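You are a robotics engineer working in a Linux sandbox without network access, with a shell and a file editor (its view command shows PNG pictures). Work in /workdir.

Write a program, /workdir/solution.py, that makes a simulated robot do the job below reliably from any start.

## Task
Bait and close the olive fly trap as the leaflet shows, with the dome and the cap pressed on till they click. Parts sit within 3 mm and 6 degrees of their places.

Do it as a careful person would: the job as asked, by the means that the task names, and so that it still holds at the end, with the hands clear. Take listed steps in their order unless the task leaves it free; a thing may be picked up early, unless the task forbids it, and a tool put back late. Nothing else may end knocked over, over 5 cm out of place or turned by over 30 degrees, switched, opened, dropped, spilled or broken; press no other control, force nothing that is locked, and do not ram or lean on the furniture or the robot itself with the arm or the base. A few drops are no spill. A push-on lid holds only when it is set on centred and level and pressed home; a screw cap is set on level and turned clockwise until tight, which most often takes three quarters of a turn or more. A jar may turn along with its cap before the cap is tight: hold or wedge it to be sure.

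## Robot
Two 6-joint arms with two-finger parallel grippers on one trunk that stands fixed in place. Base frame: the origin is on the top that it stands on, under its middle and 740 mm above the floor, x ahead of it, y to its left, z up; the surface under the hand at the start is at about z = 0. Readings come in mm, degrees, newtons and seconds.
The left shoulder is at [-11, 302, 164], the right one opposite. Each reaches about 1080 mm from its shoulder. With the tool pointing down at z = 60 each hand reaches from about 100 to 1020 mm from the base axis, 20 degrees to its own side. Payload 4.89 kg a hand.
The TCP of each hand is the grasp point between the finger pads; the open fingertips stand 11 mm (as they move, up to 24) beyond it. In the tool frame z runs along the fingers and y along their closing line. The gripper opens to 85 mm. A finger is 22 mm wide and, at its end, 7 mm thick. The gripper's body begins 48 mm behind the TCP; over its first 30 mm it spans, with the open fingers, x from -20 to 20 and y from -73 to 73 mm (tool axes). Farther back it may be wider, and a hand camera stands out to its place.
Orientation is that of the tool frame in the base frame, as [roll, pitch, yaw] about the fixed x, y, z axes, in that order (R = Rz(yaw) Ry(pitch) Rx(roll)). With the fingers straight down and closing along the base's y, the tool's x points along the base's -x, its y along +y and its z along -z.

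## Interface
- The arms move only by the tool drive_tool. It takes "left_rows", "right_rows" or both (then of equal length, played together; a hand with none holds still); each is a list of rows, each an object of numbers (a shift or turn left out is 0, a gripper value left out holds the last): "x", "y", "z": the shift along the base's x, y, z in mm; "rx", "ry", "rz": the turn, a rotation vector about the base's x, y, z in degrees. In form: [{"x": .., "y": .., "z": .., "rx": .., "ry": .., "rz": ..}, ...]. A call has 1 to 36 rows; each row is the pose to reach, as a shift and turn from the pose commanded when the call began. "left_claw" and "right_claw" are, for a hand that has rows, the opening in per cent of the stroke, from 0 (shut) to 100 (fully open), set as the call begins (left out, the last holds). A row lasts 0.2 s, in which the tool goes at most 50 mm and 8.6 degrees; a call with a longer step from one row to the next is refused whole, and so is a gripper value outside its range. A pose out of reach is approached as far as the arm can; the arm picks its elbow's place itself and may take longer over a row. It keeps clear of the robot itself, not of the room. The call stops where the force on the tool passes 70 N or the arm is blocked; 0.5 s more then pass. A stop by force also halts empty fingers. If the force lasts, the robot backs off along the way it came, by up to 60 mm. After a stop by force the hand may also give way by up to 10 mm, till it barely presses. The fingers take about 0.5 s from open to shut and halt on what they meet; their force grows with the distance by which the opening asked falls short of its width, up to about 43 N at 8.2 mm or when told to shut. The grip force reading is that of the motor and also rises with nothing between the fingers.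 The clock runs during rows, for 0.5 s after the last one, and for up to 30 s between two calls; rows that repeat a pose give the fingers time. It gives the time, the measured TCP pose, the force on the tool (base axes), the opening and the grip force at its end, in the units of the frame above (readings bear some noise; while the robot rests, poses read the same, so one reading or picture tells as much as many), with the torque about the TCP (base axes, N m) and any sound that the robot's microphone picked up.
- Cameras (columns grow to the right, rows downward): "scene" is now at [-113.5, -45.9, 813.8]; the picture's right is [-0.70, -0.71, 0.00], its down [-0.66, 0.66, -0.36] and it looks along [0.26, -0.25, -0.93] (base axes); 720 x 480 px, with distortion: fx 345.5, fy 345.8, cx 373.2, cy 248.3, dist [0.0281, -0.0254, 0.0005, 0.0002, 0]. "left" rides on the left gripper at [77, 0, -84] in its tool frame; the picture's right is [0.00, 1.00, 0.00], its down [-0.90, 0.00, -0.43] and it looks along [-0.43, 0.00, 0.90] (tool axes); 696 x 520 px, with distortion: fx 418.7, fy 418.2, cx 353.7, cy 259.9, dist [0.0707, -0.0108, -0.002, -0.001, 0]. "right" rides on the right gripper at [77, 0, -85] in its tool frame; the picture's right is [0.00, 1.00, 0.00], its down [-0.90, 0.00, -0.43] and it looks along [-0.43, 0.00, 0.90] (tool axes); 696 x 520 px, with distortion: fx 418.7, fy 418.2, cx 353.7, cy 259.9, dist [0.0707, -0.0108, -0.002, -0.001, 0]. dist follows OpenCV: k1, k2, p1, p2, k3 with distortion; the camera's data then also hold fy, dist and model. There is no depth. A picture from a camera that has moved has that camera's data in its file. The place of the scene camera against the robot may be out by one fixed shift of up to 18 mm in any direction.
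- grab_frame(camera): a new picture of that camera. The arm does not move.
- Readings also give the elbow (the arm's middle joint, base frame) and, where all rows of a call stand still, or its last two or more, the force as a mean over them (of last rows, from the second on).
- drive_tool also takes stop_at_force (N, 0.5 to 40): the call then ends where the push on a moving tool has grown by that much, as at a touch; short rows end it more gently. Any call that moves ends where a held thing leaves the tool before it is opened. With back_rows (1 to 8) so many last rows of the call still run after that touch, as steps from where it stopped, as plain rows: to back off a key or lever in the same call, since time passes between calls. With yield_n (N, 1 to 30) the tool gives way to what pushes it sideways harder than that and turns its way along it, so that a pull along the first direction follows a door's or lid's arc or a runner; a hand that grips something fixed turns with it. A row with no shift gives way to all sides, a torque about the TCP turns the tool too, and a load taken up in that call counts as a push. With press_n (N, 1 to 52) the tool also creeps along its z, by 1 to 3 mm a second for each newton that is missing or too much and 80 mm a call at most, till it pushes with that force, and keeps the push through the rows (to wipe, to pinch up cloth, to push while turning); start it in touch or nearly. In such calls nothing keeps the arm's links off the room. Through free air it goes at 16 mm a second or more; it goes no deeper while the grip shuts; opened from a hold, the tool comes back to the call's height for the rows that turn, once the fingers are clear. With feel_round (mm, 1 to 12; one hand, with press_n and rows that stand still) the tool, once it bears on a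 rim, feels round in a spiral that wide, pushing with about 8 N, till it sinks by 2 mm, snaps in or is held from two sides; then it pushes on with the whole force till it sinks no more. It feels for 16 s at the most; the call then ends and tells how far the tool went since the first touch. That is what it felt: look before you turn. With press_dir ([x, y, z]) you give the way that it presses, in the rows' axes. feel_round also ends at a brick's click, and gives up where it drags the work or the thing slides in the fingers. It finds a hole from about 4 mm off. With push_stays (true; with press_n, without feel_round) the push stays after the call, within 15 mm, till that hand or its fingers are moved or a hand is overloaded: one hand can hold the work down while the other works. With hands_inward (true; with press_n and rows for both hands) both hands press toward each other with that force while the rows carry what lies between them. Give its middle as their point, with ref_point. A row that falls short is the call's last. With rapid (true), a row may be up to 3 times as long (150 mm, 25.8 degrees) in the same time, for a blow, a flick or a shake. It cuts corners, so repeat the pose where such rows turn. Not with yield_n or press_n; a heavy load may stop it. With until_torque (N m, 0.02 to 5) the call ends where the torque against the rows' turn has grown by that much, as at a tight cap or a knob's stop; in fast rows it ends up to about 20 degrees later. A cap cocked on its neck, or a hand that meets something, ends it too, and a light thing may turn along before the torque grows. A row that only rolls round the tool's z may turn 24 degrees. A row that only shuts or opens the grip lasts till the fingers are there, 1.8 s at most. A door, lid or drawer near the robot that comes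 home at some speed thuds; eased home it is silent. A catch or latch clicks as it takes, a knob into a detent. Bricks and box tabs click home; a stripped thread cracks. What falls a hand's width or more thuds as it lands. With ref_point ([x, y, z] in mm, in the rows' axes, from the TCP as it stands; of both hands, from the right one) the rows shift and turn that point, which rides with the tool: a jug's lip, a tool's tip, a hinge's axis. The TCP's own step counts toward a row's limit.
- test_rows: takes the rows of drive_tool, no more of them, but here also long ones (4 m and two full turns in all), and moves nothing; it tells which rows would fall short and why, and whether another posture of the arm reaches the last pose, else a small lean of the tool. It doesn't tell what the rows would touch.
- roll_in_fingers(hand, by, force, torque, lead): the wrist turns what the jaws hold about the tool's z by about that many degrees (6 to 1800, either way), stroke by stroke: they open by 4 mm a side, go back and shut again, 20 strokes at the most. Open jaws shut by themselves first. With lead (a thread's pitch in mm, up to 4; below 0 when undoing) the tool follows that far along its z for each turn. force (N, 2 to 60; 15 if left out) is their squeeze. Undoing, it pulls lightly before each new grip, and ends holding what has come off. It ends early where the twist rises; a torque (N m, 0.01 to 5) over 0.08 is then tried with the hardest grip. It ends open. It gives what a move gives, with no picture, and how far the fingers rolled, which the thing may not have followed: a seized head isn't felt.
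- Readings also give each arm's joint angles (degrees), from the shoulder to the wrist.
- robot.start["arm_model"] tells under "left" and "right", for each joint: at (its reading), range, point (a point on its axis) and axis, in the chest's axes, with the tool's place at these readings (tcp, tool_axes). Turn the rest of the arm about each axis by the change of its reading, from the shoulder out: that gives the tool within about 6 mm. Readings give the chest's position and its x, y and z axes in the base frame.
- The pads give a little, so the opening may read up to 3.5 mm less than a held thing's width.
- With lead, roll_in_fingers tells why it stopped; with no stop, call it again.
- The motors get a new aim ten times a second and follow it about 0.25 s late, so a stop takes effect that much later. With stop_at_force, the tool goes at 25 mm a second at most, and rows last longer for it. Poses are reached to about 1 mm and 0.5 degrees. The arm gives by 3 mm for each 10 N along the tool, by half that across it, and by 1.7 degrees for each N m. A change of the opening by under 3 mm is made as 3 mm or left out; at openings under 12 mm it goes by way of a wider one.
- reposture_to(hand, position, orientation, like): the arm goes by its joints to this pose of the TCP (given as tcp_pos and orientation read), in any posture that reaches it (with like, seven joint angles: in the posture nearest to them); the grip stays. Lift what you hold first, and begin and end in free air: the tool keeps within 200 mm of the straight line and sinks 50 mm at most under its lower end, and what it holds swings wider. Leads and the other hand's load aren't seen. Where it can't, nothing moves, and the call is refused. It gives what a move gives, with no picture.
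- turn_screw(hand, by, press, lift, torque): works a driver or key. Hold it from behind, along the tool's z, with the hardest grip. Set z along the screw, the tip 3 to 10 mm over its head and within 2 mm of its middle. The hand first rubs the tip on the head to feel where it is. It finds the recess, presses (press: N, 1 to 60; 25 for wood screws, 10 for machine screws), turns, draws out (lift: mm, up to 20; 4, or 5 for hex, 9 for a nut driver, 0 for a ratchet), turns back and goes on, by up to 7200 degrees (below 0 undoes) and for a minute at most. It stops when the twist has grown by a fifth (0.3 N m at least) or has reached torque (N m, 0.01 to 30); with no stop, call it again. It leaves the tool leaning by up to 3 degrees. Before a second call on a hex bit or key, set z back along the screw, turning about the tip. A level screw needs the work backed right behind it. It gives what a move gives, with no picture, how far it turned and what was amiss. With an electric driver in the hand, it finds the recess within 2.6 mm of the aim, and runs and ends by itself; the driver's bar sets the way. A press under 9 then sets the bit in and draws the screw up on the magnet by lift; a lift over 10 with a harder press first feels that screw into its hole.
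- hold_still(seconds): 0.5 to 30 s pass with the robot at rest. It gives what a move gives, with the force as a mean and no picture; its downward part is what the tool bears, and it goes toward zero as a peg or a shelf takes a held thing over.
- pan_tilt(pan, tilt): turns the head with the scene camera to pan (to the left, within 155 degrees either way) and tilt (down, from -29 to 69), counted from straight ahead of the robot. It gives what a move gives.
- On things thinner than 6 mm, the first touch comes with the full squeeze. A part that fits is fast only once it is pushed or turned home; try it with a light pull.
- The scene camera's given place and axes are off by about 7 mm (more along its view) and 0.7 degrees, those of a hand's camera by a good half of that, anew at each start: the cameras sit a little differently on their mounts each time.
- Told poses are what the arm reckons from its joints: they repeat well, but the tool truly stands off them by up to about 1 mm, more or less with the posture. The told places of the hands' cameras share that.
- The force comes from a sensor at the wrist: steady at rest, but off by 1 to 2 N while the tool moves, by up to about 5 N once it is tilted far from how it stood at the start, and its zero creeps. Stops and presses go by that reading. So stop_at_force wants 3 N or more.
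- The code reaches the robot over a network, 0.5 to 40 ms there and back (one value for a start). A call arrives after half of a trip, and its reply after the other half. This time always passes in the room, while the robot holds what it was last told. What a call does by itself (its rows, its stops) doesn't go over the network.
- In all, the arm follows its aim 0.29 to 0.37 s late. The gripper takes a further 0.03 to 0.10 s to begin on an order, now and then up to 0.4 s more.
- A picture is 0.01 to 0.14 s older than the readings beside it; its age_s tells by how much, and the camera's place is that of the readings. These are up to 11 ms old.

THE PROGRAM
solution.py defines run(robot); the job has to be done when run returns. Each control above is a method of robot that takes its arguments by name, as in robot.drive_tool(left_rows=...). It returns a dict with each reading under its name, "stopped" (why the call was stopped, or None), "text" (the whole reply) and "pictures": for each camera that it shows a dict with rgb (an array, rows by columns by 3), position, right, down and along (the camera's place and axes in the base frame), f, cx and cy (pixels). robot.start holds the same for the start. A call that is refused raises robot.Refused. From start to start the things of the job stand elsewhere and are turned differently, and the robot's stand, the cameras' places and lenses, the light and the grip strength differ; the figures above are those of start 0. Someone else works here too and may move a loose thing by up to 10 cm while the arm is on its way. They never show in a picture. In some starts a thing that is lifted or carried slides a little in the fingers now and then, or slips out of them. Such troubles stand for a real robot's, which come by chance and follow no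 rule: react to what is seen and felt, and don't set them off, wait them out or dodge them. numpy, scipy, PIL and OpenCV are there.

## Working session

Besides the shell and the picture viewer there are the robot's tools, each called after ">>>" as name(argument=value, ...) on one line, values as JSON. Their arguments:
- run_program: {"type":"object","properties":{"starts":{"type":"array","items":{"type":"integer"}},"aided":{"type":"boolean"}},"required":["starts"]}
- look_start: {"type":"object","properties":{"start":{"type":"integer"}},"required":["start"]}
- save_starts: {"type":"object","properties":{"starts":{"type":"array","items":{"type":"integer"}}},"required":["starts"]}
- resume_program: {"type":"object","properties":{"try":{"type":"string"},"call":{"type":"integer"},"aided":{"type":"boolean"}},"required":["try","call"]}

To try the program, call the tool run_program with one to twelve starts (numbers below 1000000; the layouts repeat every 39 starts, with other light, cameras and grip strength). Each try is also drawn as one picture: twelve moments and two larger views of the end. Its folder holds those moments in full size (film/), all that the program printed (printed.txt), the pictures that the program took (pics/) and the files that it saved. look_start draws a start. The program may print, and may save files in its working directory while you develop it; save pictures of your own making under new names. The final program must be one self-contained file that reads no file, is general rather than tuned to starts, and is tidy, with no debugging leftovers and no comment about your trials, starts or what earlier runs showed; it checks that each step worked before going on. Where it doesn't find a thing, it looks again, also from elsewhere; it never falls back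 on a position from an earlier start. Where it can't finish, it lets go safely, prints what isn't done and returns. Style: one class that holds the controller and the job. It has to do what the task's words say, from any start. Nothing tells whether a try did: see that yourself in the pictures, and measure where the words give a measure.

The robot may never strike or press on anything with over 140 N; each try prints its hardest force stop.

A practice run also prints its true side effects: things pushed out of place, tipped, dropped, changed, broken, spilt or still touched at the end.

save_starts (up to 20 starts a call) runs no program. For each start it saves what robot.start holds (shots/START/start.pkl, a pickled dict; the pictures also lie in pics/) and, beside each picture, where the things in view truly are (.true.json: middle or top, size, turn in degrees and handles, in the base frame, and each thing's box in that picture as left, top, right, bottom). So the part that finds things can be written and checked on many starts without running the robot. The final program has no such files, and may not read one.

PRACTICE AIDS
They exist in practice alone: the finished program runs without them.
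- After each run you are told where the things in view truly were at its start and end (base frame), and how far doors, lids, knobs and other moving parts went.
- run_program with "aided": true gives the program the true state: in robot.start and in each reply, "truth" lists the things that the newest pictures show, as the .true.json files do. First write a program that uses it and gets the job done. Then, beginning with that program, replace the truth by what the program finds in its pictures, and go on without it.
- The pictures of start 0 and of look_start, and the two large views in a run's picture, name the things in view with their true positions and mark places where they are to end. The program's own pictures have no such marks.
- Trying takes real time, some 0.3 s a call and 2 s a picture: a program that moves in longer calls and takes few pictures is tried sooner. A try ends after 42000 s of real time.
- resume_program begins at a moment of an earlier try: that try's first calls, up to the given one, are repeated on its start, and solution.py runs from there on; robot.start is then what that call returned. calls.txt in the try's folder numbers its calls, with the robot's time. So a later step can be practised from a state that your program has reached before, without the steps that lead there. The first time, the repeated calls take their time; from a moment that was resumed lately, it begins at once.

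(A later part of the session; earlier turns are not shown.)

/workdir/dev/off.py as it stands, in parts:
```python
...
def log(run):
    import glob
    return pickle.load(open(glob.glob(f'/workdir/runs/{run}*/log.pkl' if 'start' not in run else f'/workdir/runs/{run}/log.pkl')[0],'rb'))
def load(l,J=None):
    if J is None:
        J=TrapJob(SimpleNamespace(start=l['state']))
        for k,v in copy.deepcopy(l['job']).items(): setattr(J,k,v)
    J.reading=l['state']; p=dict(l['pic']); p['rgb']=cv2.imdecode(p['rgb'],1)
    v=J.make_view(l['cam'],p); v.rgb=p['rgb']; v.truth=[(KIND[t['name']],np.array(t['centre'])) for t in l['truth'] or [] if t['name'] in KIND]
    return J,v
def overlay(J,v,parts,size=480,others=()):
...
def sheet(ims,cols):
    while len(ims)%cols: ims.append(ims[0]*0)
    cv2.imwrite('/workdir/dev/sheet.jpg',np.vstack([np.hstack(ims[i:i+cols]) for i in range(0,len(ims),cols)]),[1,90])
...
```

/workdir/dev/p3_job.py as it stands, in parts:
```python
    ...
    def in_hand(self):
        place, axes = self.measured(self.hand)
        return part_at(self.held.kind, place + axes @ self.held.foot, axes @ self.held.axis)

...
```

```bash
cd /workdir/dev && cat p3_job.py p4_run.py dbg.py build.sh ed.py off.py
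```

```text
    # ------------------------------------------------------------------ keeping track

    def trap(self):
        """The bowl and what has been stacked on it."""
        kinds = ['bowl'] + [kind for kind in self.done if kind != 'tablet'] if self.bowl else []
        return [part_at(kind, self.bowl.foot + SEATS[kind][0] * UP) for kind in kinds]

    def landmark(self):
        """The part that the trap is found by."""
        return self.trap()[:2][-1]

    def in_hand(self):
        place, axes = self.measured(self.hand)
        return part_at(self.held.kind, place + axes @ self.held.foot, axes @ self.held.axis)

    def lacking(self, kind):
        """How many parts of a kind are not accounted for."""
        return STEPS.count(kind) - self.done.count(kind) - sum(p.kind == kind for p in self.loose + [self.held] if p)

    def doubt(self, view, part):
        """How far a view may misplace a part."""
        return 2 + 0.025 * np.linalg.norm(part.foot - view.place)

    def sightings(self, view, kind, floor=0):
        """The parts of a kind that a view shows on the work top, clear of the robot and the leaflet."""
        found = []
        for part in self.spot(view, kind, floor):
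            behind = self.leaflet and (part.foot - self.leaflet.foot) @ bearing(self.leaflet.yaw) > 0
            on_robot = self.between(np.r_[part.foot, extent(kind)[0]][None], FIXED_BALLS) < -25
            if part.foot[0] > -130 and not behind and not on_robot:
                part.doubt = self.doubt(view, part) / part.cover.score / part.cover.ground
                found.append(part)
        return found

    def take_stock(self, view):
        """Bring what is known of the trap and the loose parts up to date with a view."""
        mark = self.landmark() if self.bowl else part_at('bowl', 0 * UP)
        for seen in self.sightings(view, mark.kind, mark.foot[2])[:1]:
            shift = apart(seen.foot, mark.foot)
            if not self.bowl or seen.doubt < self.bowl.doubt or seen.doubt < shift < 150:
                self.bowl = part_at('bowl', seen.foot * [1, 1, 0])
                self.bowl.doubt = seen.doubt
        known = []
        for part in self.loose:
            cover = self.overlap(view, part)
            if not cover or cover.bare < 0.3 + self.doubt(view, part) / extent(part.kind)[0] / 2:
                part.doubt += 1
                known.append(part)

        def sure(part):
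            return (any(part.kind == other.kind and apart(part.foot, other.foot) < 25 for other in known)
                    or part.cover.score * part.cover.ground > 0.6)

        seen = [part for kind in sorted(set(STEPS[len(self.done):])) for part in self.sightings(view, kind)]
        self.loose = []
        for part in sorted(known + seen, key=lambda p: (not sure(p), p.doubt)):
            if (sure(part) or self.lacking(part.kind) > 0) and all(
                    apart(part.foot, other.foot) > extent(part.kind)[0] + extent(other.kind)[0]
                    + (8 if other.kind == part.kind else -12) for other in self.loose + self.trap()[:1]):
                self.loose.append(part)

    def forget(self, part):
        self.loose = [other for other in self.loose if other is not part]

    def find_again(self, view, part):
        """The loose part nearest to where one was, placed exactly from a hand's view."""
        self.take_stock(view)
        near = [other for other in self.loose if other.kind == part.kind and apart(other.foot, part.foot) < 150]
        if not near:
            raise Setback(f'the {part.kind} is no longer there')
        part = min(near, key=lambda other: apart(other.foot, part.foot))
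        fit = self.refine([view], part, (5, 5, 0, 0, 0), others=self.near(part))
        if fit.support < 0.6:
            self.forget(part)
            raise Setback(f'the {part.kind} does not look as it should')
        part.foot, part.doubt = fit.foot, 1
        return part

    def near(self, part):
        """The other parts that may hide some of a part."""
        parts = self.loose + self.trap() + ([self.in_hand()] if self.held else [])
        return [other for other in parts if apart(other.foot, part.foot) < 150
                and (other.kind != part.kind or np.linalg.norm(other.foot - part.foot) > 10)]

    def find_trap(self, view):
        """Place the trap exactly from a hand's view; tells whether it was where it was thought to be."""
        mark = self.landmark()
        fit = self.refine([view], mark, (5, 5, 0, 0, 0), others=self.near(mark))
        if fit.support < 0.7:
            fit = max([fit] + [self.refine([view], seen, (5, 5, 0, 0, 0), (8, 4, 2, 1), self.near(mark))
                               for seen in self.spot(view, mark.kind, mark.foot[2])[:1]], key=lambda f: f.support)
        if fit.support < 0.55:
            raise Setback('the trap is not to be seen where it was')
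        self.bowl.foot, self.bowl.doubt = fit.foot * [1, 1, 0], 1
        if mark.kind == 'bowl':
            self.find_cups(view)
        return apart(fit.foot, mark.foot) < 5

    def find_cups(self, view):
        """Update the bearings of the bowl's cups, and which of them are filled."""
        angle = self.cup_angle(view, self.bowl)
        first = angle if self.cups is None else self.cups[0] + wrap(3 * (angle - self.cups[0])) / 3
        self.cups = first + np.array([0, 120, 240])

    def fit_held(self, view):
        """Measure how the part sits in the fingers."""
        place, axes = self.measured(self.hand)
        part = self.in_hand()
        fit = self.refine([view], part, (2, 1, 1, 0.5, 3), (3, 2, 1), frame=axes)
        if fit.support < 0.5:
            raise Setback(f'the {part.kind} does not sit in the fingers as it should')
        self.held.foot, self.held.axis = (fit.foot - place) @ axes, fit.axis @ axes

    # ------------------------------------------------------------------ looking round

    def look_over(self, pan=0, tilt=62):
        """Take stock with the head's camera."""
        self.robot.pan_tilt(pan=pan, tilt=tilt)
        view = self.look('scene')
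        if pan == 0 and not self.calibrated:
            leaflet = self.spot_leaflet(view)
            if not self.leaflet or leaflet.score > self.leaflet.score:
                self.leaflet, self.overview = leaflet, view
        self.take_stock(view)

    def survey(self, kinds):
        """Rest both arms and look round, from more and more places, until the trap and some kinds are found."""
        def found():
            return self.bowl and all(self.lacking(kind) <= 0 for kind in kinds)

        self.use('left', self.rests('left')[:1])
        self.travel(self.rests('left'))
        self.look_over()
        self.take_stock(self.look('left'))
        self.hand = 'right'
        for rest in self.rests('right')[:5]:
            if not found() and self.route(rest, 85) is not None:
                self.travel([rest])
                self.look_over()
                self.take_stock(self.look())
        for pan in (-45, 40):
            if not found():
                self.look_over(pan, 69)

    def calibrate(self):
        """Work out how the working hand's camera sits, from views of the trap from several sides."""
        hand, views = self.hand, []
        top = max(part.foot[2] + extent(part.kind)[1] for part in self.trap())

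        def over_trap(height):
            poses = np.array([[*self.bowl.foot[:2], top + height, 0, 0, yaw] for yaw in YAWS])
            return self.ranked(poses, 85, rise=0)

        first = self.travel(over_trap(140), 85)
        views.append(self.look())
        self.take_stock(views[0])
        for _ in range(3):
            poses = over_trap(40)
            used = [direction(view.axes[:, 2]) for view in views[1:]] or [first[5] + 90]
            spread = np.minimum(abs(wrap(poses[:, 5:] - used)).min(1), 90)
            self.travel(poses[np.argsort(-spread.round(-1), kind='stable')])
            views.append(self.look())
        fit = self.landmark()
        for _ in range(2):
            fit = self.refine(views, fit, (10, 10, 0, 0, 0), (12, 8, 4, 2, 1), self.near(self.landmark()),
                              mount_slack=(4, 4, 4, 0.4, 0.4, 0.4))
        if fit.support < 0.65:
            self.mounts[hand] = np.zeros(6)
            raise Setback('the views of the trap do not agree')
        self.bowl.foot = fit.foot * [1, 1, 0]
        self.find_trap(views[-1])
        if not self.calibrated:
            error = self.bowl.foot - self.centre_on(self.overview, part_at('bowl', self.bowl.foot)).foot
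            if np.linalg.norm(error) < 35:
                self.mounts['scene'][:3] += error
                self.leaflet.foot += error
        self.calibrated.add(hand)

    # ------------------------------------------------------------------ choosing

    def seat_poses(self, hand, grip):
        """The tool poses at which a gripped part is home."""
        if grip.kind == 'tablet':
            cups = YAWS[:1] if self.cups is None else np.delete(self.cups, self.filled)
            poses = []
            for cup in cups:
                place = self.cup_place(self.bowl, cup)
                heading = self.heading(hand, standing(grip, place, [cup])[0])[0]
                poses.append(standing(grip, place, [heading + np.clip(wrap(cup - heading), -171, 171)])[0])
            return np.array(poses)
        yaws = YAWS + self.cups[0] + 90 - grip.loop
        return standing(grip, self.bowl.foot + SEATS[grip.kind][0] * UP, yaws[::4] if grip.kind == 'cap' else yaws)

    def ease(self, hand, grip, foot, target=None):
        """Merit and pose of the best way for a hand, with the other one away, to hold a part at a place."""
        if target and any(way == (hand, grip.lean) and apart(place, target.foot) < 25 for way, place in self.barred):
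            return -1, None
        poses = self.seat_poses(hand, grip) if foot is None else standing(grip, foot, YAWS)
        merit = self.merit(hand, poses, grip.width + 16, target, alone=True)
        return merit.max(), poses[merit.argmax()]

    def hemmed_in(self, hand):
        """Whether the closed trap will stand in the way of an arm's shoulder."""
        return apart(self.bowl.foot, SHOULDERS[hand]) < 260

    def choose(self, kind):
        """The hand to seat a part of a kind with, the part, and the poses for taking and seating it."""
        grip, options = grip_on(kind), []
        for hand in SHOULDERS:
            seating, home = self.ease(hand, grip, None, self.bowl)
            for part in self.loose:
                if part.kind == kind and seating > 0:
                    taking, pose = self.ease(hand, grip, part.foot, part)
                    worth = min(seating, taking) + 12 * (hand == self.hand) if taking > 0 else seating - 100
                    options.append((worth - 150 * (kind != 'tablet' and self.hemmed_in(hand)), hand, part, np.array([pose, home]) if taking > 0 else None))
        if not options:
            raise Setback(f'no {kind} is in sight, or no hand reaches its place')
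        return max(options, key=lambda option: option[0])[1:]

    def free_place(self, hand, grip, taker, near):
        """A place on bare wood where a hand can set a part down and the taker can get at it."""
        grid = np.stack(np.meshgrid(np.arange(130, 520, 30), np.arange(-330, 340, 30), [0]), -1).reshape(-1, 3)
        balls = np.c_[grid + 20 * UP, np.full(len(grid), extent(grip.kind)[0])][:, None]
        space = np.minimum(self.from_things(balls, self.loose + self.trap()), self.between(balls, FIXED_BALLS))
        options = []
        for i in np.argsort(0.1 * apart(grid, near) - np.minimum(space, 80)):
            cover = self.overlap(self.overview, part_at(grip.kind, grid[i]))
            if space[i] > 15 and cover and cover.bare > 0.85 and len(options) < 12:
                merit = min(self.ease(hand, grip, grid[i])[0], self.ease(taker, grip_on(grip.kind), grid[i])[0])
                if merit > 0:
                    options.append((merit + 0.2 * min(space[i], 80) - 0.02 * apart(grid[i], near), grid[i]))
        if not options:
            raise Setback(f'there is no free place for the {grip.kind}')
        return max(options, key=lambda option: option[0])[1].astype(float)

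    # ------------------------------------------------------------------ handling

    def approach(self, part, grip, hover):
        """Bring the open fingers over a part, looking from high up and from close by; gives it and the pose to grip at."""
        opening = grip.width + 16
        poses = standing(grip, part.foot, YAWS)
        high = RAISED * (hover + 90)
        self.travel(np.r_[self.ranked(poses, opening, part)[:4] + high, self.ranked(poses + high, opening, rise=0)], opening)
        part = self.find_again(self.look(), part)
        for _ in range(3):
            aimed = part.foot
            poses = self.ranked(standing(grip, aimed, YAWS), opening, part)
            yaw = self.travel(poses + RAISED * hover, depth=hover)[5]
            view = self.look()
            part = self.find_again(view, part)
            if apart(part.foot, aimed) < 6:
                if part.kind == 'cap':
                    grip.loop = self.loop_angle(view, part) - yaw
                return part, standing(grip, part.foot, [yaw])[0]
        raise Setback(f'the {part.kind} does not stay in one place')

    def pick(self, part, grip):
        """Take a part and lift it."""
        width, opening = grip.width, grip.width + 16
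        hover = extent(part.kind)[1] - GRIPS[part.kind][1] + 15 + 20 * (part.kind == 'cap') + 12 * bool(grip.lean)
        try:
            part, goal = self.approach(part, grip, hover)
        except NoWay:
            self.barred.append(((self.hand, grip.lean), part.foot))
            raise
        self.move(goal + RAISED * hover)
        if not self.drive(np.r_[self.line(goal + RAISED * hover, goal, 4), [goal]], stop_at_force=6):
            self.rise(hover)
            raise Setback(f'the fingers met something on their way to the {part.kind}')
        self.set_fingers(width - 12)
        if not -8 < self.read('opening') - width < 3:
            self.set_fingers(opening)
            self.rise(hover)
            raise Setback(f'the fingers did not close on the {part.kind}')
        self.held = grip
        self.forget(part)
        self.rise(15)

    def lower(self, goal, deep=0):
        """Sink in small steps until the held part bears on something; gives the height left to a pose.

        Below some depth over the pose the part is guided, and the steps may be longer.
        """
        self.unloaded = self.read('ft_force')[2]
        height = self.aims[self.hand][2] - goal[2]
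        while height > -3:
            height -= 5 if 7 < height < deep else 2
            if not self.drive(np.array([goal + RAISED * height])) or self.push() > 2.5:
                break
        return self.read('tcp_pos')[2] - goal[2]

    def push(self):
        return self.read('ft_force')[2] - self.unloaded

    def press(self):
        """Push down, harder and harder, until a click is heard; tells whether one was."""
        for _ in range(20):
            if self.clicked or self.push() > 55:
                break
            self.drive(np.array([self.aims[self.hand] - RAISED * 1.5]), loaded=True)
        return self.clicked

    def release(self, spare, height):
        """Take the load off, open the fingers by some mm and rise."""
        self.drive(np.array([self.aims[self.hand] + RAISED * max(0.3 * self.push() - 0.3, 0)] * 2), loaded=True)
        width, self.held = self.held.width, None
        self.set_fingers(width + spare)
        self.rise(height)

    def set_down(self, taker):
        """Stand the held part on the work top, where the taker can get at it."""
        place = self.free_place(self.hand, self.held, taker, self.aims[self.hand])
        self.use(self.hand, self.ease(self.hand, self.held, place)[1][None])
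        opening = self.held.width + 16
        yaw = self.travel(self.ranked(standing(self.held, place, YAWS), opening) + RAISED * 60, depth=60)[5]
        view = self.look()
        self.fit_held(view)
        goal = standing(self.held, place, [yaw])[0]
        self.move(goal + RAISED * 8, 10)
        if self.lower(goal) > 5:
            self.rise(40)
            raise Setback('something lies where the part was to be set down')
        part = part_at(self.held.kind, place)
        part.doubt = 3
        self.loose.append(part)
        self.release(16, 70)

    def bring(self, part, taker):
        """Move a part, with whichever hand can get at it, to where the taker can."""
        options = []
        for hand in SHOULDERS:
            for lean in (0, -15, 15, -30, 30, -45):
                merit, pose = self.ease(hand, grip_on(part.kind, lean), part.foot, part)
                if merit > 0:
                    options.append((merit - 0.3 * abs(lean), hand, lean, pose))
        if not options:
            self.forget(part)
            raise Setback(f'no hand can get at the {part.kind}')
        _, hand, lean, pose = max(options, key=lambda option: option[0])
        self.use(hand, pose[None])
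        self.pick(part, grip_on(part.kind, lean))
        self.set_down(taker)

    def fetch(self, kind):
        """Get a part of a kind into a hand that can seat it."""
        if not any(part.kind == kind for part in self.loose):
            self.survey([kind])
        hand, part, poses = self.choose(kind)
        if poses is None:
            self.bring(part, hand)
            return self.fetch(kind)
        if kind == 'dome' and any(self.hemmed_in(arm) for arm in SHOULDERS):
            for other in self.loose:
                if self.ease(hand, grip_on(other.kind), other.foot, other)[0] < 0:
                    self.bring(other, hand)
                    return self.fetch(kind)
        self.use(hand, poses)
        if hand not in self.calibrated:
            self.calibrate()
            return self.fetch(kind)
        self.pick(part, grip_on(kind))

    def line_up(self):
        """Bring the held part over its seat by looking at both; gives the tool pose at which it is home."""
        kind = self.held.kind
        opening = self.held.width + 16
        entry = SEATS[kind][1] - SEATS[kind][0]
        lifts = {'tablet': [65, entry + 8], 'dome': [30]}.get(kind, [entry + 15])
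        for _ in range(6):
            homes = self.ranked(self.seat_poses(self.hand, self.held), opening, self.bowl)
            stands = homes + RAISED * lifts[0]
            if kind == 'dome':
                stands[:, :3] -= 130 * bearing(homes[:, 5])
            yaw = self.travel(stands, depth=lifts[0] * (kind != 'dome'))[5]
            view = self.look()
            self.fit_held(view)
            if self.find_trap(view):
                lifts = lifts[1:]
            if not lifts:
                homes = self.seat_poses(self.hand, self.held)
                home = homes[abs(wrap(homes[:, 5] - yaw)).argmin()]
                if kind == 'dome':
                    self.travel([home + RAISED * 30], depth=30)
                self.move(home + RAISED * (entry + 6), 5)
                return home
        raise Setback('the trap does not stay in one place')

    def seat(self):
        """Put the held part in its place, press it home if it snaps on, and check it."""
        kind = self.held.kind
        home = self.line_up()
        self.clicked = False
        entry = SEATS[kind][1] - SEATS[kind][0]
        left = self.lower(home, entry - 6)
        if not (-3 < left < 3.5 and (kind not in SNAPS or self.press())):
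            self.move(home + RAISED * (entry + 12), 5)
            raise Setback(f'the {kind} did not go home')
        cup = abs(wrap(self.cups - home[5])).argmin()
        self.release(4.6 if kind == 'tablet' else 14, 50)
        self.done.append(kind)
        if kind == 'tablet':
            self.filled.append(cup)
        view = self.look()
        self.find_trap(view)
        place = self.cup_place(self.bowl, self.cups[cup]) if kind == 'tablet' else self.trap()[-1].foot
        part = part_at(kind, place)
        fit = self.refine([view], part, (0.7, 0.7, 2, 2, 2), (3, 2, 1), self.near(part))
        if fit.support < 0.5 or np.linalg.norm(fit.foot - place) > 3 or np.linalg.norm(slant(fit.axis)) > 6:
            print(f'The {kind} may not sit right.')

    # ------------------------------------------------------------------ the job

    def step(self, kind):
        """Fit one part, trying again after each setback."""
        count = len(self.done)
        for _ in range(6):
            try:
                if not self.held:
                    self.fetch(kind)
                self.seat()
            except Setback as setback:
                print(f'Setback: {setback}.')
            if len(self.done) > count:
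                return
        raise Setback(f'the {kind} could not be fitted')

    def run(self):
        try:
            for self.hand in SHOULDERS:
                self.rise(max(450 - self.aims[self.hand][2], 0))
            self.look_over()
            self.survey(STEPS)
            for kind in STEPS:
                self.step(kind)
            self.rise(80)
            print('The trap is baited and closed.')
        except (Setback, self.robot.Refused) as trouble:
            print(f"Stopped: {trouble}. Not done: {', '.join(STEPS[len(self.done):])}.")


def run(robot):
    TrapJob(robot).run()
import pickle, traceback, time
np.set_printoptions(precision=1, suppress=True, linewidth=200)
KIND={'fly trap bowl':'bowl','bait tablet':'tablet','lure basket':'basket','scent lure':'lure','clear trap dome':'dome','hanger cap':'cap'}
class Tap:
    def __init__(s,robot,job): s._r=robot; s._j=job; s.start=robot.start; s.Refused=robot.Refused
    def __getattr__(s,name):
        f=getattr(s._r,name)
        def call(**kw):
            r=f(**kw); j=s._j; j.calls+=1
            if name=='grab_frame': j.last_pic=r
            elif name=='drive_tool':
                h='left' if 'left_rows' in kw else 'right'
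                j.say(f"  #{j.calls} t{r['time']} {h[0]} n{len(kw[h+'_rows'])}",r[h+'_tcp_pos'],r[h+'_orientation'],'F',r[h+'_ft_force'],'o',r[h+'_opening'],r[h+'_finger_force'],r.get('heard') or '',(r['stopped'] or '')[:150])
                j.fmax=max(j.fmax,np.linalg.norm(r[h+'_ft_force']))
            elif name=='test_rows' and 'fall short' in r['text']: j.say('  VETO',r['text'][-260:])
            return r
        return call
class Dbg(TrapJob):
    def __init__(s,robot):
        s.calls=0; s.out=open('dbg.txt','w'); s.log=[]; s.fmax=0; s.depth=0
        super().__init__(Tap(robot,s))
    def say(s,*a): print(*a,file=s.out,flush=True)
    def look(s,camera=None):
        v=super().look(camera); p=dict(s.last_pic['pictures'][v.camera]); p['rgb']=cv2.imencode('.png',np.ascontiguousarray(p['rgb']))[1]
        s.log.append(dict(tag=f'#{s.calls}',cam=v.camera,pic=p,state={k:x for k,x in s.reading.items() if k not in('pictures','arm_model')},truth=s.last_pic.get('truth'),
            job={k:pickle.loads(pickle.dumps(getattr(s,k))) for k in ('mounts','hand','loose','bowl','cups','filled','done','held','leaflet','wood')}))
        s.say(f'LOOK {len(s.log)-1} {v.camera} #{s.calls}',' '.join(f"{KIND[t['name']]}{t['centre']}".replace('.0','').replace(' ','') for t in s.last_pic.get('truth') or [] if t['name'] in KIND))
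        return v
    def refine(s,views,part,*a,**k):
        f=super().refine(views,part,*a,**k)
        s.say('   fit',part.kind,f.foot,'d',f.foot-part.foot,'tilt',slant(f.axis)[:2],f'sup {f.support:.2f} n{f.borne_out}')
        return f
    def take_stock(s,v):
        super().take_stock(v); s.say('   stock',' '.join(f'{p.kind}({p.foot[0]:.0f},{p.foot[1]:.0f})~{p.doubt:.0f}' for p in [s.bowl]+s.loose if p))
def _wrap(name):
    def f(s,*a,**k):
        s.say(name.upper(),s.hand,*[getattr(x,'kind',x if isinstance(x,str) else '') for x in a],f'#{s.calls}')
        try: r=getattr(TrapJob,name)(s,*a,**k)
        except Setback as e: s.say(' !!',name,e); raise
        if name=='calibrate': s.say('   mount',np.round(s.mounts[s.hand],2).tolist(),'scene',s.mounts['scene'][:3],'leaflet',s.leaflet)
        if name=='fit_held': s.say('   held',s.held.foot,slant(DOWN@s.held.axis)[:2])
        if name in('lower','press'): s.say('   ->',name,r,'push',round(s.push(),1))
        return r
    setattr(Dbg,name,f)
for _n in ('survey','calibrate','pick','seat','bring','set_down','fit_held','lower','press','use','step'): _wrap(_n)
def run(robot):
    j=Dbg(robot); t=time.time()
    try: j.run()
    except Exception: traceback.print_exc(limit=-4); j.say(traceback.format_exc())
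    print('calls',j.calls,'pics',len(j.log),'real',round(time.time()-t),'fmax',round(j.fmax))
    pickle.dump(j.log,open('log.pkl','wb'))
#!/bin/bash
cd /workdir/dev
if [ "$1" = final ]; then cat p0_head.py p1_move.py p2_see.py p3_job.py p4_run.py > ../solution.py; else cat p0_head.py p1_move.py p2_see.py p3_job.py dbg.py > ../solution.py; fi
python3 -m py_compile ../solution.py && wc -l ../solution.py; rm -rf ../__pycache__
def sub(f,a,b,n=1):
    f='/workdir/dev/'+{'0':'p0_head.py','1':'p1_move.py','2':'p2_see.py','3':'p3_job.py'}.get(str(f),str(f))
    s=open(f).read(); assert s.count(a)>=1,('missing',a); assert n is None or s.count(a)==n,('count',s.count(a),a); open(f,'w').write(s.replace(a,b))
def method(f,name,text):
    import re
    f='/workdir/dev/'+{'0':'p0_head.py','1':'p1_move.py','2':'p2_see.py','3':'p3_job.py'}[str(f)]
    s=open(f).read(); m=re.search(r'^    def '+name+r'\(.*?(?=^    def |^    @|^    # ---|\Z)',s,re.S|re.M); assert m,name
    open(f,'w').write(s[:m.start()]+(text.strip('\n')+'\n\n' if text else '')+s[m.end():])
import sys,pickle,time,copy
src=''.join(open(f'/workdir/dev/{f}.py').read() for f in ('p0_head','p1_move','p2_see','p3_job'))
exec(compile(src,'sol','exec'))
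np.set_printoptions(precision=2,suppress=True,linewidth=200)
KIND={'fly trap bowl':'bowl','bait tablet':'tablet','lure basket':'basket','scent lure':'lure','clear trap dome':'dome','hanger cap':'cap'}
def log(run):
    import glob
    return pickle.load(open(glob.glob(f'/workdir/runs/{run}*/log.pkl' if 'start' not in run else f'/workdir/runs/{run}/log.pkl')[0],'rb'))
def load(l,J=None):
    if J is None:
        J=TrapJob(SimpleNamespace(start=l['state']))
        for k,v in copy.deepcopy(l['job']).items(): setattr(J,k,v)
    J.reading=l['state']; p=dict(l['pic']); p['rgb']=cv2.imdecode(p['rgb'],1)
    v=J.make_view(l['cam'],p); v.rgb=p['rgb']; v.truth=[(KIND[t['name']],np.array(t['centre'])) for t in l['truth'] or [] if t['name'] in KIND]
    return J,v
def overlay(J,v,parts,size=480,others=()):
    pts=np.concatenate([J.silhouette(v,p) for p in parts]); c=(pts.min(0)+pts.max(0))/2; h=(pts.max(0)-pts.min(0)).max()/2+10; s=size/2/h
    M=np.array([[s,0,size/2-s*c[0]],[0,s,size/2-s*c[1]]]); im=cv2.warpAffine(np.ascontiguousarray(v.rgb[:,:,::-1]),M,(size,size),flags=cv2.INTER_CUBIC)
    im=(255*(im/255.)**.7).astype(np.uint8)
    for p in parts:
        t=J.trace(v,p,1,[o for o in others if o is not p]); uv=J.project(v,p.foot+t.local@upright_to(p.axis).T)
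        for q,m,w in zip(uv,((uv-t.pixels)*t.normals).sum(1),t.weight):
            cv2.circle(im,tuple(((q-c)*s+size/2).round().astype(int)),1,(255,0,0) if abs(m)<1.2 and w>.2 else (255,0,255),-1)
    return im
def sheet(ims,cols):
    while len(ims)%cols: ims.append(ims[0]*0)
    cv2.imwrite('/workdir/dev/sheet.jpg',np.vstack([np.hstack(ims[i:i+cols]) for i in range(0,len(ims),cols)]),[1,90])
if __name__=='__main__':
    # off.py cols scale run:i,j run:k ...
    ims=[]; sc=float(sys.argv[2])
    for a in sys.argv[3:]:
        r,idx=a.split(':'); L=log(r)
        for i in map(int,idx.split(',')):
            im=cv2.resize(np.ascontiguousarray(cv2.imdecode(L[i]['pic']['rgb'],1)[:,:,::-1]),(int(696*sc),int(520*sc)),interpolation=cv2.INTER_AREA)
            cv2.putText(im,f'{r[-7:]}:{i}',(5,16),0,.5,(255,0,255),2); ims.append(im)
    sheet(ims,int(sys.argv[1]))
```

```bash
cd /workdir/runs && for s in 1 4; do echo == $s; grep -n -A32 'PICK.* cap' 018_start$s/dbg.txt | cut -c1-210 | head -48; done
```

```text
== 1
204:PICK right cap cap #131
205-  #133 t160.1 r n20 [432.6, -411.0, 184.3] [-179.8, 0.0, 59.9] F [-0.4, -0.7, -0.8] o 68.0 0.0  
206-  #134 t161.1 r n2 [432.6, -411.3, 184.4] [-179.8, 0.0, 59.9] F [-0.5, -0.6, -0.5] o 68.0 0.0  
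207-LOOK 26 right #135 bowl[272,-280,22] tablet[287,-238,15] tablet[301,-313,15] tablet[228,-288,15] basket[186,-43,19] lure[363,-194,22] dome[500,-229,48] cap[435,-409,29]
208-   stock bowl(272,-280)~1 cap(434,-410)~10 basket(187,-42)~14 lure(361,-196)~14 dome(500,-229)~16
209-   fit cap [ 434.9 -408.6    0. ] d [0.9 1.2 0. ] tilt [0. 0.] sup 0.92 n72
210-  #137 t163.4 r n7 [434.9, -408.9, 94.7] [-179.8, 0.0, 59.9] F [-0.1, -1.0, -0.1] o 68.0 0.0  
211-LOOK 27 right #138 bowl[272,-280,22] tablet[287,-238,15] tablet[301,-313,15] tablet[228,-288,15] basket[186,-43,19] lure[363,-194,22] dome[500,-229,48] cap[435,-409,29]
212-   stock bowl(272,-280)~1 cap(435,-409)~2 basket(187,-42)~15 lure(361,-196)~15 dome(500,-229)~17
213-   fit cap [ 435.6 -408.9    0. ] d [ 0.6 -0.3  0. ] tilt [0. 0.] sup 0.95 n78
214-  #139 t164.5 r n2 [435.9, -408.8, 94.8] [179.5, 0.2, 59.9] F [-0.3, -0.6, 0.0] o 68.0 0.0  
215-  #140 t168.6 r n17 [435.9, -409.1, 33.0] [-179.8, 0.0, 60.4] F [0.0, -0.1, -0.2] o 68.0 0.0  
216-  #141 t170.2 r n4 [435.9, -408.7, 33.8] [-179.8, 0.0, 60.4] F [-0.4, -0.1, 3.6] o 47.2 43.2  
217-  #142 t171.2 r n2 [435.5, -409.0, 47.7] [-179.8, 0.0, 60.4] F [-0.1, -0.2, -0.9] o 47.2 43.6  
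218-SET_DOWN right left #142
219-USE right right  #142
220-  #144 t174.8 r n14 [310.1, -90.2, 93.0] [179.9, 0.0, 59.9] F [0.2, -0.5, 0.1] o 47.2 43.8  
221-LOOK 28 right #145 bowl[272,-280,22] tablet[287,-238,15] tablet[301,-313,15] tablet[228,-288,15] basket[186,-43,19] lure[363,-194,22] dome[500,-229,48] cap[310,-90,88]
222-FIT_HELD right  #145
223-   fit cap [310.5 -90.5  59.6] d [ 0.3 -0.3 -0.6] tilt [-0.6  0.2] sup 0.36 n15
224- !! fit_held the cap does not sit in the fingers as it should
225- !! set_down the cap does not sit in the fingers as it should
226- !! bring the cap does not sit in the fingers as it should
227-SEAT right #145
228-  #147 t178.8 r n16 [271.6, -279.8, 176.8] [179.8, 0.0, 147.9] F [-0.2, 0.1, -0.9] o 47.2 43.1  
229-LOOK 29 right #148 bowl[272,-280,22] tablet[287,-238,15] tablet[301,-313,15] tablet[228,-288,15] basket[186,-43,19] lure[363,-194,22] dome[500,-229,48] cap[272,-280,172]
230-FIT_HELD right  #148
231-   fit cap [ 272.5 -280.4  142.6] d [ 0.8 -0.7 -1.3] tilt [-0.4 -1.1] sup 0.38 n16
232- !! fit_held the cap does not sit in the fingers as it should
233- !! seat the cap does not sit in the fingers as it should
234-SEAT right #148
235-  #150 t180.5 r n5 [271.6, -279.8, 176.8] [179.8, 0.0, 147.9] F [-0.4, 0.2, -1.0] o 47.2 44.0  
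236-LOOK 30 right #151 bowl[272,-280,22] tablet[287,-238,15] tablet[301,-313,15] tablet[228,-288,15] basket[186,-43,19] lure[363,-194,22] dome[500,-229,48] cap[272,-280,172]
== 4
358:PICK right cap cap #243
359-  #245 t273.8 r n20 [438.4, -436.1, 184.9] [179.8, -0.1, 59.8] F [0.2, -0.9, -0.2] o 68.5 0.0  
360-  #246 t274.8 r n2 [438.3, -436.2, 184.8] [179.8, -0.1, 59.8] F [0.0, -0.8, -0.4] o 68.5 0.0  
361-LOOK 42 right #247 bowl[265,-156,22] tablet[229,-182,15] tablet[305,-175,15] tablet[261,-112,15] basket[265,-156,118] lure[265,-156,125] dome[265,-156,82] cap[440,-444,29]
362-   stock bowl(265,-156)~1 cap(439,-444)~11
363-   fit cap [ 440.  -444.1    0. ] d [0.5 0.3 0. ] tilt [0. 0.] sup 0.88 n72
364-  #249 t277.0 r n7 [439.9, -444.1, 94.7] [-179.9, 0.1, 60.3] F [0.5, -1.0, 0.3] o 68.5 0.0  
365-LOOK 43 right #250 bowl[265,-156,22] tablet[229,-182,15] tablet[305,-175,15] tablet[261,-112,15] basket[265,-156,118] lure[265,-156,125] dome[265,-156,82] cap[440,-444,29]
366-   stock bowl(265,-156)~1 cap(440,-444)~2
367-   fit cap [ 440.3 -442.8    0. ] d [0.3 1.3 0. ] tilt [0. 0.] sup 0.89 n73
368-  #251 t278.1 r n2 [441.0, -443.1, 94.2] [-179.9, 0.1, 60.3] F [0.0, -0.4, 0.5] o 68.5 0.2  
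369-  #252 t282.2 r n17 [440.5, -442.8, 33.0] [-179.9, 0.1, 59.8] F [-0.2, -1.2, 0.4] o 68.5 0.0  
370-  #253 t283.8 r n4 [440.5, -442.9, 33.6] [-179.9, 0.1, 59.8] F [0.3, -1.5, 1.1] o 46.6 49.8  
371-  #254 t284.8 r n2 [440.3, -442.8, 48.2] [-179.9, 0.1, 59.8] F [0.4, -1.2, 0.0] o 46.6 49.7  
372-SEAT right #254
373-  #256 t289.5 r n20 [264.3, -156.5, 218.4] [179.7, 0.0, 172.0] F [0.2, -1.3, -0.3] o 46.6 49.5  
374-  #257 t290.9 r n4 [264.3, -156.0, 176.9] [179.7, 0.0, 172.0] F [0.0, -0.7, 0.7] o 50.7 55.2  
375-LOOK 44 right #258 bowl[265,-156,22] tablet[229,-182,15] tablet[305,-175,15] tablet[261,-112,15] basket[265,-156,118] lure[265,-156,125] dome[265,-156,82] cap[266,-156,179]
376-FIT_HELD right  #258
377-   fit cap [ 265.6 -155.7  143.8] d [ 1.3  0.1 -0.2] tilt [ 0.2 -1. ] sup 0.20 n9
378- !! fit_held the cap does not sit in the fingers as it should
379- !! seat the cap does not sit in the fingers as it should
380-SEAT right #258
381-  #260 t292.7 r n5 [264.3, -155.9, 176.9] [-179.8, 0.0, 172.0] F [-0.1, -1.8, 1.0] o 50.7 54.6  
382-LOOK 45 right #261 bowl[265,-156,22] tablet[229,-182,15] tablet[305,-175,15] tablet[261,-112,15] basket[265,-156,118] lure[265,-156,125] dome[265,-156,82] cap[266,-156,179]
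383-FIT_HELD right  #261
384-   fit cap [ 266.1 -155.6  143.3] d [ 1.8  0.5 -0.7] tilt [-0.4 -1.7] sup 0.16 n7
385- !! fit_held the cap does not sit in the fingers as it should
386- !! seat the cap does not sit in the fingers as it should
387-SEAT right #261
388-  #263 t294.4 r n5 [264.3, -155.9, 176.9] [-179.8, 0.0, 172.0] F [-0.4, -1.6, 0.8] o 50.7 55.2  
389-LOOK 46 right #264 bowl[265,-156,22] tablet[229,-182,15] tablet[305,-175,15] tablet[261,-112,15] basket[265,-156,118] lure[265,-156,125] dome[265,-156,82] cap[266,-156,179]
390-FIT_HELD right  #264
```

```bash
cd /workdir/runs && for s in 0 5; do echo == $s; grep -n -A62 'PICK.* cap' 018_start$s/dbg.txt | cut -c1-170 | tail -50; done
```

```text
== 0
343:PICK left cap cap #228
344-  #230 t268.8 l n9 [316.7, -225.1, 184.3] [179.9, 0.2, -29.9] F [0.0, 0.8, 0.1] o 68.4 0.1  
345-LOOK 38 left #231 bowl[335,-50,22] tablet[362,-15,15] tablet[291,-44,15] tablet[352,-91,15] basket[335,-50,118] lure[335,-51,125] dome[335,-50,82] cap[320,-224,29]
346-   stock bowl(334,-51)~1 cap(318,-224)~10
347-   fit cap [ 319.2 -224.7    0. ] d [ 1.4 -0.5  0. ] tilt [0. 0.] sup 0.96 n75
348-  #233 t271.1 l n7 [319.3, -224.2, 95.2] [-179.8, -0.1, -30.0] F [-0.1, 0.5, 0.2] o 68.4 0.1  
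349-LOOK 39 left #234 bowl[335,-50,22] tablet[362,-15,15] tablet[291,-44,15] tablet[352,-91,15] basket[335,-50,118] lure[335,-51,125] dome[335,-50,82] cap[320,-224,29]
350-   stock bowl(334,-51)~1 cap(319,-225)~2
351-   fit cap [ 319.4 -224.6    0. ] d [0.2 0.1 0. ] tilt [0. 0.] sup 1.00 n82
352-  #235 t272.4 l n2 [319.3, -224.2, 95.3] [-179.8, -0.1, -29.9] F [-0.1, 0.3, 0.1] o 68.4 0.0  
353-  #236 t276.5 l n17 [319.5, -225.6, 32.5] [-179.8, -0.1, -30.0] F [-0.1, 0.5, 0.4] o 68.4 0.2  
354-  #237 t278.2 l n4 [319.8, -225.4, 33.5] [-179.9, -0.1, -30.0] F [-0.8, 1.5, 2.8] o 47.6 31.7  
355-  #238 t279.3 l n2 [319.6, -225.0, 47.4] [-180.0, 0.0, -30.0] F [0.0, 0.4, -0.7] o 47.6 31.7  
356-SEAT left #238
357-  #240 t282.9 l n14 [334.2, -50.5, 177.0] [180.0, -0.1, -26.1] F [0.1, 0.6, 0.0] o 51.2 42.7  
358-LOOK 40 left #241 bowl[335,-50,22] tablet[362,-15,15] tablet[291,-44,15] tablet[352,-91,15] basket[335,-50,118] lure[335,-51,125] dome[335,-50,82] cap[334,-50,173]
359-FIT_HELD left  #241
360-   fit cap [333.4 -50.3 144. ] d [-0.9  0.2 -0.2] tilt [0.2 0.6] sup 0.81 n35
361-   held [-0.9  0.2 33. ] [ 0.  -0.7]
362-   fit dome [334.6 -50.6  34. ] d [ 0.2 -0.   0. ] tilt [0. 0.] sup 0.78 n138
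363-  #242 t284.4 l n3 [334.7, -50.6, 167.7] [179.8, -0.8, -26.1] F [0.1, 0.5, 0.0] o 51.2 43.4  
364-LOWER left   #242
365-  #243 t285.3 l n1 [334.8, -50.6, 165.9] [179.8, -0.8, -26.1] F [0.2, 0.4, 0.5] o 51.2 43.0  
366-  #244 t286.2 l n1 [335.9, -50.6, 164.0] [179.8, -0.8, -26.1] F [-0.2, 0.7, 0.2] o 51.2 42.2  
367-  #245 t287.1 l n1 [335.7, -50.7, 161.8] [-179.8, -0.6, -26.1] F [-0.4, 0.2, -0.3] o 51.2 41.9  
368-  #246 t288.0 l n1 [334.8, -50.9, 159.7] [-179.8, -0.6, -26.1] F [0.2, 0.4, -0.1] o 51.2 43.3  
369-  #247 t288.9 l n1 [335.5, -50.8, 157.8] [-179.8, -0.6, -26.1] F [-0.4, 0.7, 0.2] o 51.2 42.3  
370-  #248 t289.9 l n1 [335.2, -50.7, 155.9] [179.9, -0.7, -25.7] F [-0.4, 0.5, -0.1] o 51.2 43.4  
371-  #249 t290.8 l n1 [335.0, -50.7, 153.8] [180.0, -0.6, -25.8] F [0.1, 0.5, 0.1] o 51.2 42.7  
372-  #250 t291.7 l n1 [335.1, -50.7, 152.3] [180.0, -0.6, -25.8] F [0.4, 0.3, 1.7] o 51.2 42.2  
373-  #251 t292.6 l n1 [335.2, -50.7, 152.2] [180.0, -0.6, -25.8] F [0.2, 0.9, 5.2] o 51.2 42.5  
374-   -> lower 1.164195778460396 push 5.2
375-PRESS left #251
376-  #252 t293.6 l n1 [335.3, -50.8, 152.0] [180.0, -0.6, -25.8] F [-0.7, 1.6, 9.7] o 51.2 42.6  
377-  #253 t294.5 l n1 [335.4, -50.9, 151.9] [180.0, -0.7, -25.8] F [-1.4, 2.3, 12.4] o 51.2 42.5  
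378-  #254 t295.4 l n1 [335.2, -50.7, 151.2] [-179.9, -0.4, -25.8] F [-1.6, 2.3, 14.3] o 51.2 43.0 snap 
379-   -> press True push 14.3
380-  #255 t296.5 l n2 [335.2, -50.7, 151.2] [-179.9, -0.4, -25.8] F [-0.5, 0.7, 5.2] o 51.2 42.8  
381-  #256 t298.7 l n4 [335.2, -50.7, 151.2] [-179.9, -0.4, -25.8] F [0.0, 0.6, -0.1] o 66.0 0.0  
382-  #257 t300.2 l n4 [335.1, -50.8, 199.5] [-179.9, -0.5, -25.8] F [-0.2, 0.3, -0.4] o 66.3 0.0  
383-LOOK 41 left #258 bowl[335,-50,22] tablet[362,-15,15] tablet[291,-44,15] tablet[352,-91,15] basket[335,-50,118] lure[335,-51,125] dome[335,-50,82] cap[335,-50,147]
384-   fit dome [334.4 -50.8  34. ] d [-0.2 -0.2  0. ] tilt [0. 0.] sup 0.90 n142
385-   fit cap [334.1 -50.5 118. ] d [-0.2  0.2  0. ] tilt [0.2 0.7] sup 1.00 n82
386-  #259 t302.0 l n5 [335.2, -51.0, 279.5] [-179.9, -0.5, -25.8] F [-0.2, 0.7, -0.4] o 66.3 0.1  
== 5
356:PICK left cap cap #242
357-  #244 t285.4 l n19 [443.5, -328.5, 183.4] [-179.7, 0.0, 134.6] F [0.1, 0.5, 1.0] o 68.4 0.1  
358-LOOK 42 left #245 bowl[223,200,22] tablet[226,245,15] tablet[184,180,15] tablet[261,177,15] basket[223,200,118] dome[223,200,82] cap[443,-328,29]
359-   stock bowl(223,200)~1 cap(444,-329)~10
360-   fit cap [ 443.1 -328.1    0. ] d [-0.7  0.8  0. ] tilt [0. 0.] sup 0.90 n74
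361-  #247 t287.5 l n7 [443.8, -328.4, 94.7] [-179.7, -0.1, 135.1] F [-0.1, 0.0, 0.9] o 68.4 0.0  
362-LOOK 43 left #248 bowl[223,200,22] tablet[226,245,15] tablet[184,180,15] tablet[261,177,15] basket[223,200,118] dome[223,200,82] cap[443,-328,29]
363-   stock bowl(223,200)~1 cap(443,-328)~2
364-   fit cap [ 443.2 -328.6    0. ] d [ 0.1 -0.5  0. ] tilt [0. 0.] sup 0.94 n77
365-  #249 t288.6 l n2 [443.8, -328.4, 94.8] [-179.7, -0.1, 135.1] F [-0.3, 0.3, 0.9] o 68.4 0.0  
366-  #250 t292.6 l n17 [443.1, -328.5, 32.8] [179.6, -0.1, 135.1] F [-0.2, 1.4, 0.7] o 68.4 0.0  
367-  #251 t294.1 l n4 [443.0, -328.6, 33.7] [179.5, -0.1, 135.1] F [-0.6, 2.5, 4.4] o 48.1 49.6  
368-  #252 t295.1 l n2 [442.5, -329.3, 47.3] [179.5, -0.1, 135.1] F [0.1, 0.5, 0.2] o 48.1 49.6  
369-SEAT left #252
370-  #254 t300.6 l n20 [224.1, 200.0, 219.0] [-179.9, 0.2, 172.8] F [-0.6, 0.3, 0.8] o 48.1 49.3  
371-  #255 t302.8 l n4 [223.6, 200.1, 176.4] [180.0, 0.0, 172.8] F [0.0, 1.0, 1.0] o 52.8 53.5  
372-LOOK 44 left #256 bowl[223,200,22] tablet[226,245,15] tablet[184,180,15] tablet[261,177,15] basket[223,200,118] dome[223,200,82] cap[223,200,173]
373-FIT_HELD left  #256
374-   fit cap [224.  199.6 143.6] d [ 0.4 -0.5  0. ] tilt [-0.2 -0.7] sup 0.87 n40
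375-   held [-0.5 -0.4 32.8] [-0.1 -0.7]
376-   fit dome [223.6 200.   34. ] d [ 0.2 -0.2  0. ] tilt [0. 0.] sup 0.80 n137
377-  #257 t304.1 l n3 [223.6, 200.1, 168.3] [-179.9, -0.5, 172.8] F [-0.7, 0.8, 0.7] o 52.8 53.5  
378-LOWER left   #257
379-  #258 t304.9 l n1 [223.9, 200.2, 166.2] [-179.8, -1.0, 173.3] F [0.1, 1.0, 0.3] o 52.8 54.3  
380-  #259 t305.7 l n1 [223.7, 200.3, 164.0] [179.6, -0.6, 172.8] F [-0.4, 0.9, 0.8] o 52.8 53.7  
381-  #260 t306.5 l n1 [223.7, 200.3, 162.0] [179.6, -0.6, 172.8] F [0.0, 1.2, 0.6] o 52.8 53.8  
382-  #261 t307.2 l n1 [223.9, 200.2, 159.9] [-179.8, -1.0, 173.3] F [-0.3, 1.0, 0.4] o 52.8 53.5  
383-  #262 t308.0 l n1 [223.7, 200.1, 158.3] [-179.8, -1.0, 173.3] F [0.0, 1.1, 1.3] o 52.8 53.4  
384-  #263 t308.8 l n1 [223.4, 200.0, 156.5] [179.6, -0.5, 172.8] F [0.1, 0.8, 0.7] o 52.8 53.8  
385-  #264 t309.7 l n1 [223.2, 200.9, 153.6] [180.0, -0.5, 172.8] F [-0.4, 1.9, 0.6] o 52.8 53.7  
386-  #265 t310.5 l n1 [223.2, 201.0, 152.4] [180.0, -0.5, 172.8] F [-0.1, 1.8, 3.2] o 52.8 53.7  
387-  #266 t311.3 l n1 [223.6, 201.0, 152.3] [180.0, -0.8, 173.3] F [-0.1, 2.0, 7.2] o 52.8 54.3  
388-   -> lower 1.4550833619632613 push 6.5
389-PRESS left #266
390-  #267 t312.0 l n1 [224.0, 201.0, 152.1] [179.9, -0.9, 173.3] F [-1.9, 3.1, 12.3] o 52.8 54.2  
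391-  #268 t312.8 l n1 [224.2, 201.0, 152.0] [180.0, -1.0, 173.3] F [-2.9, 3.2, 15.4] o 52.8 53.9  
392-  #269 t313.6 l n1 [224.3, 200.7, 151.3] [179.8, -0.8, 173.4] F [-0.6, 3.2, 17.8] o 52.8 53.6 snap 
393-   -> press True push 17.1
394-  #270 t314.6 l n2 [223.8, 200.7, 151.4] [179.8, -0.8, 173.3] F [1.9, 1.3, 3.9] o 52.8 54.1  
395-  #271 t316.2 l n4 [223.8, 200.8, 149.8] [179.8, -0.8, 173.3] F [0.1, 1.3, 0.4] o 66.3 0.0  
396-  #272 t317.6 l n4 [222.9, 200.6, 200.1] [179.8, -0.8, 173.3] F [0.1, 0.3, 0.4] o 66.3 0.1  
397-LOOK 45 left #273 bowl[223,201,22] tablet[225,245,15] tablet[184,181,15] tablet[261,177,15] basket[223,201,118] dome[223,201,82] cap[223,201,147]
398-   fit dome [223.4 200.6  34. ] d [-0.2  0.7  0. ] tilt [0. 0.] sup 0.89 n139
399-   fit cap [223.9 200.6 117.9] d [ 0.6 -0.1 -0.1] tilt [-0.  -0.7] sup 0.99 n81
400-  #274 t319.2 l n5 [223.9, 200.7, 279.9] [179.8, -0.8, 173.3] F [0.0, 1.2, 0.6] o 66.3 0.1  
```

```bash
cd /workdir/dev && cat > t8.py <<'E'
from off import *
ims=[]
for r,i in (('018_start1',28),('018_start4',44),('018_start0',40)):
    J,v=load(log(r)[i]); p=J.in_hand()
    ims.append(overlay(J,v,[p],520))
sheet(ims,3)
E
python3 t8.py; cat ../runs/018_start4/printed.txt; ls ../runs/018_start4
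```

```text
Setback: the views of the trap do not agree.
Setback: the cap does not sit in the fingers as it should.
Setback: the cap does not sit in the fingers as it should.
Setback: the cap does not sit in the fingers as it should.
Setback: the cap does not sit in the fingers as it should.
Setback: the cap does not sit in the fingers as it should.
Setback: the cap does not sit in the fingers as it should.
Stopped: the cap could not be fitted. Not done: cap.
calls 273 pics 50 real 300 fmax 35
calls.txt
dbg.txt
film
film.png
log.pkl
pics
printed.txt
solution.py
```

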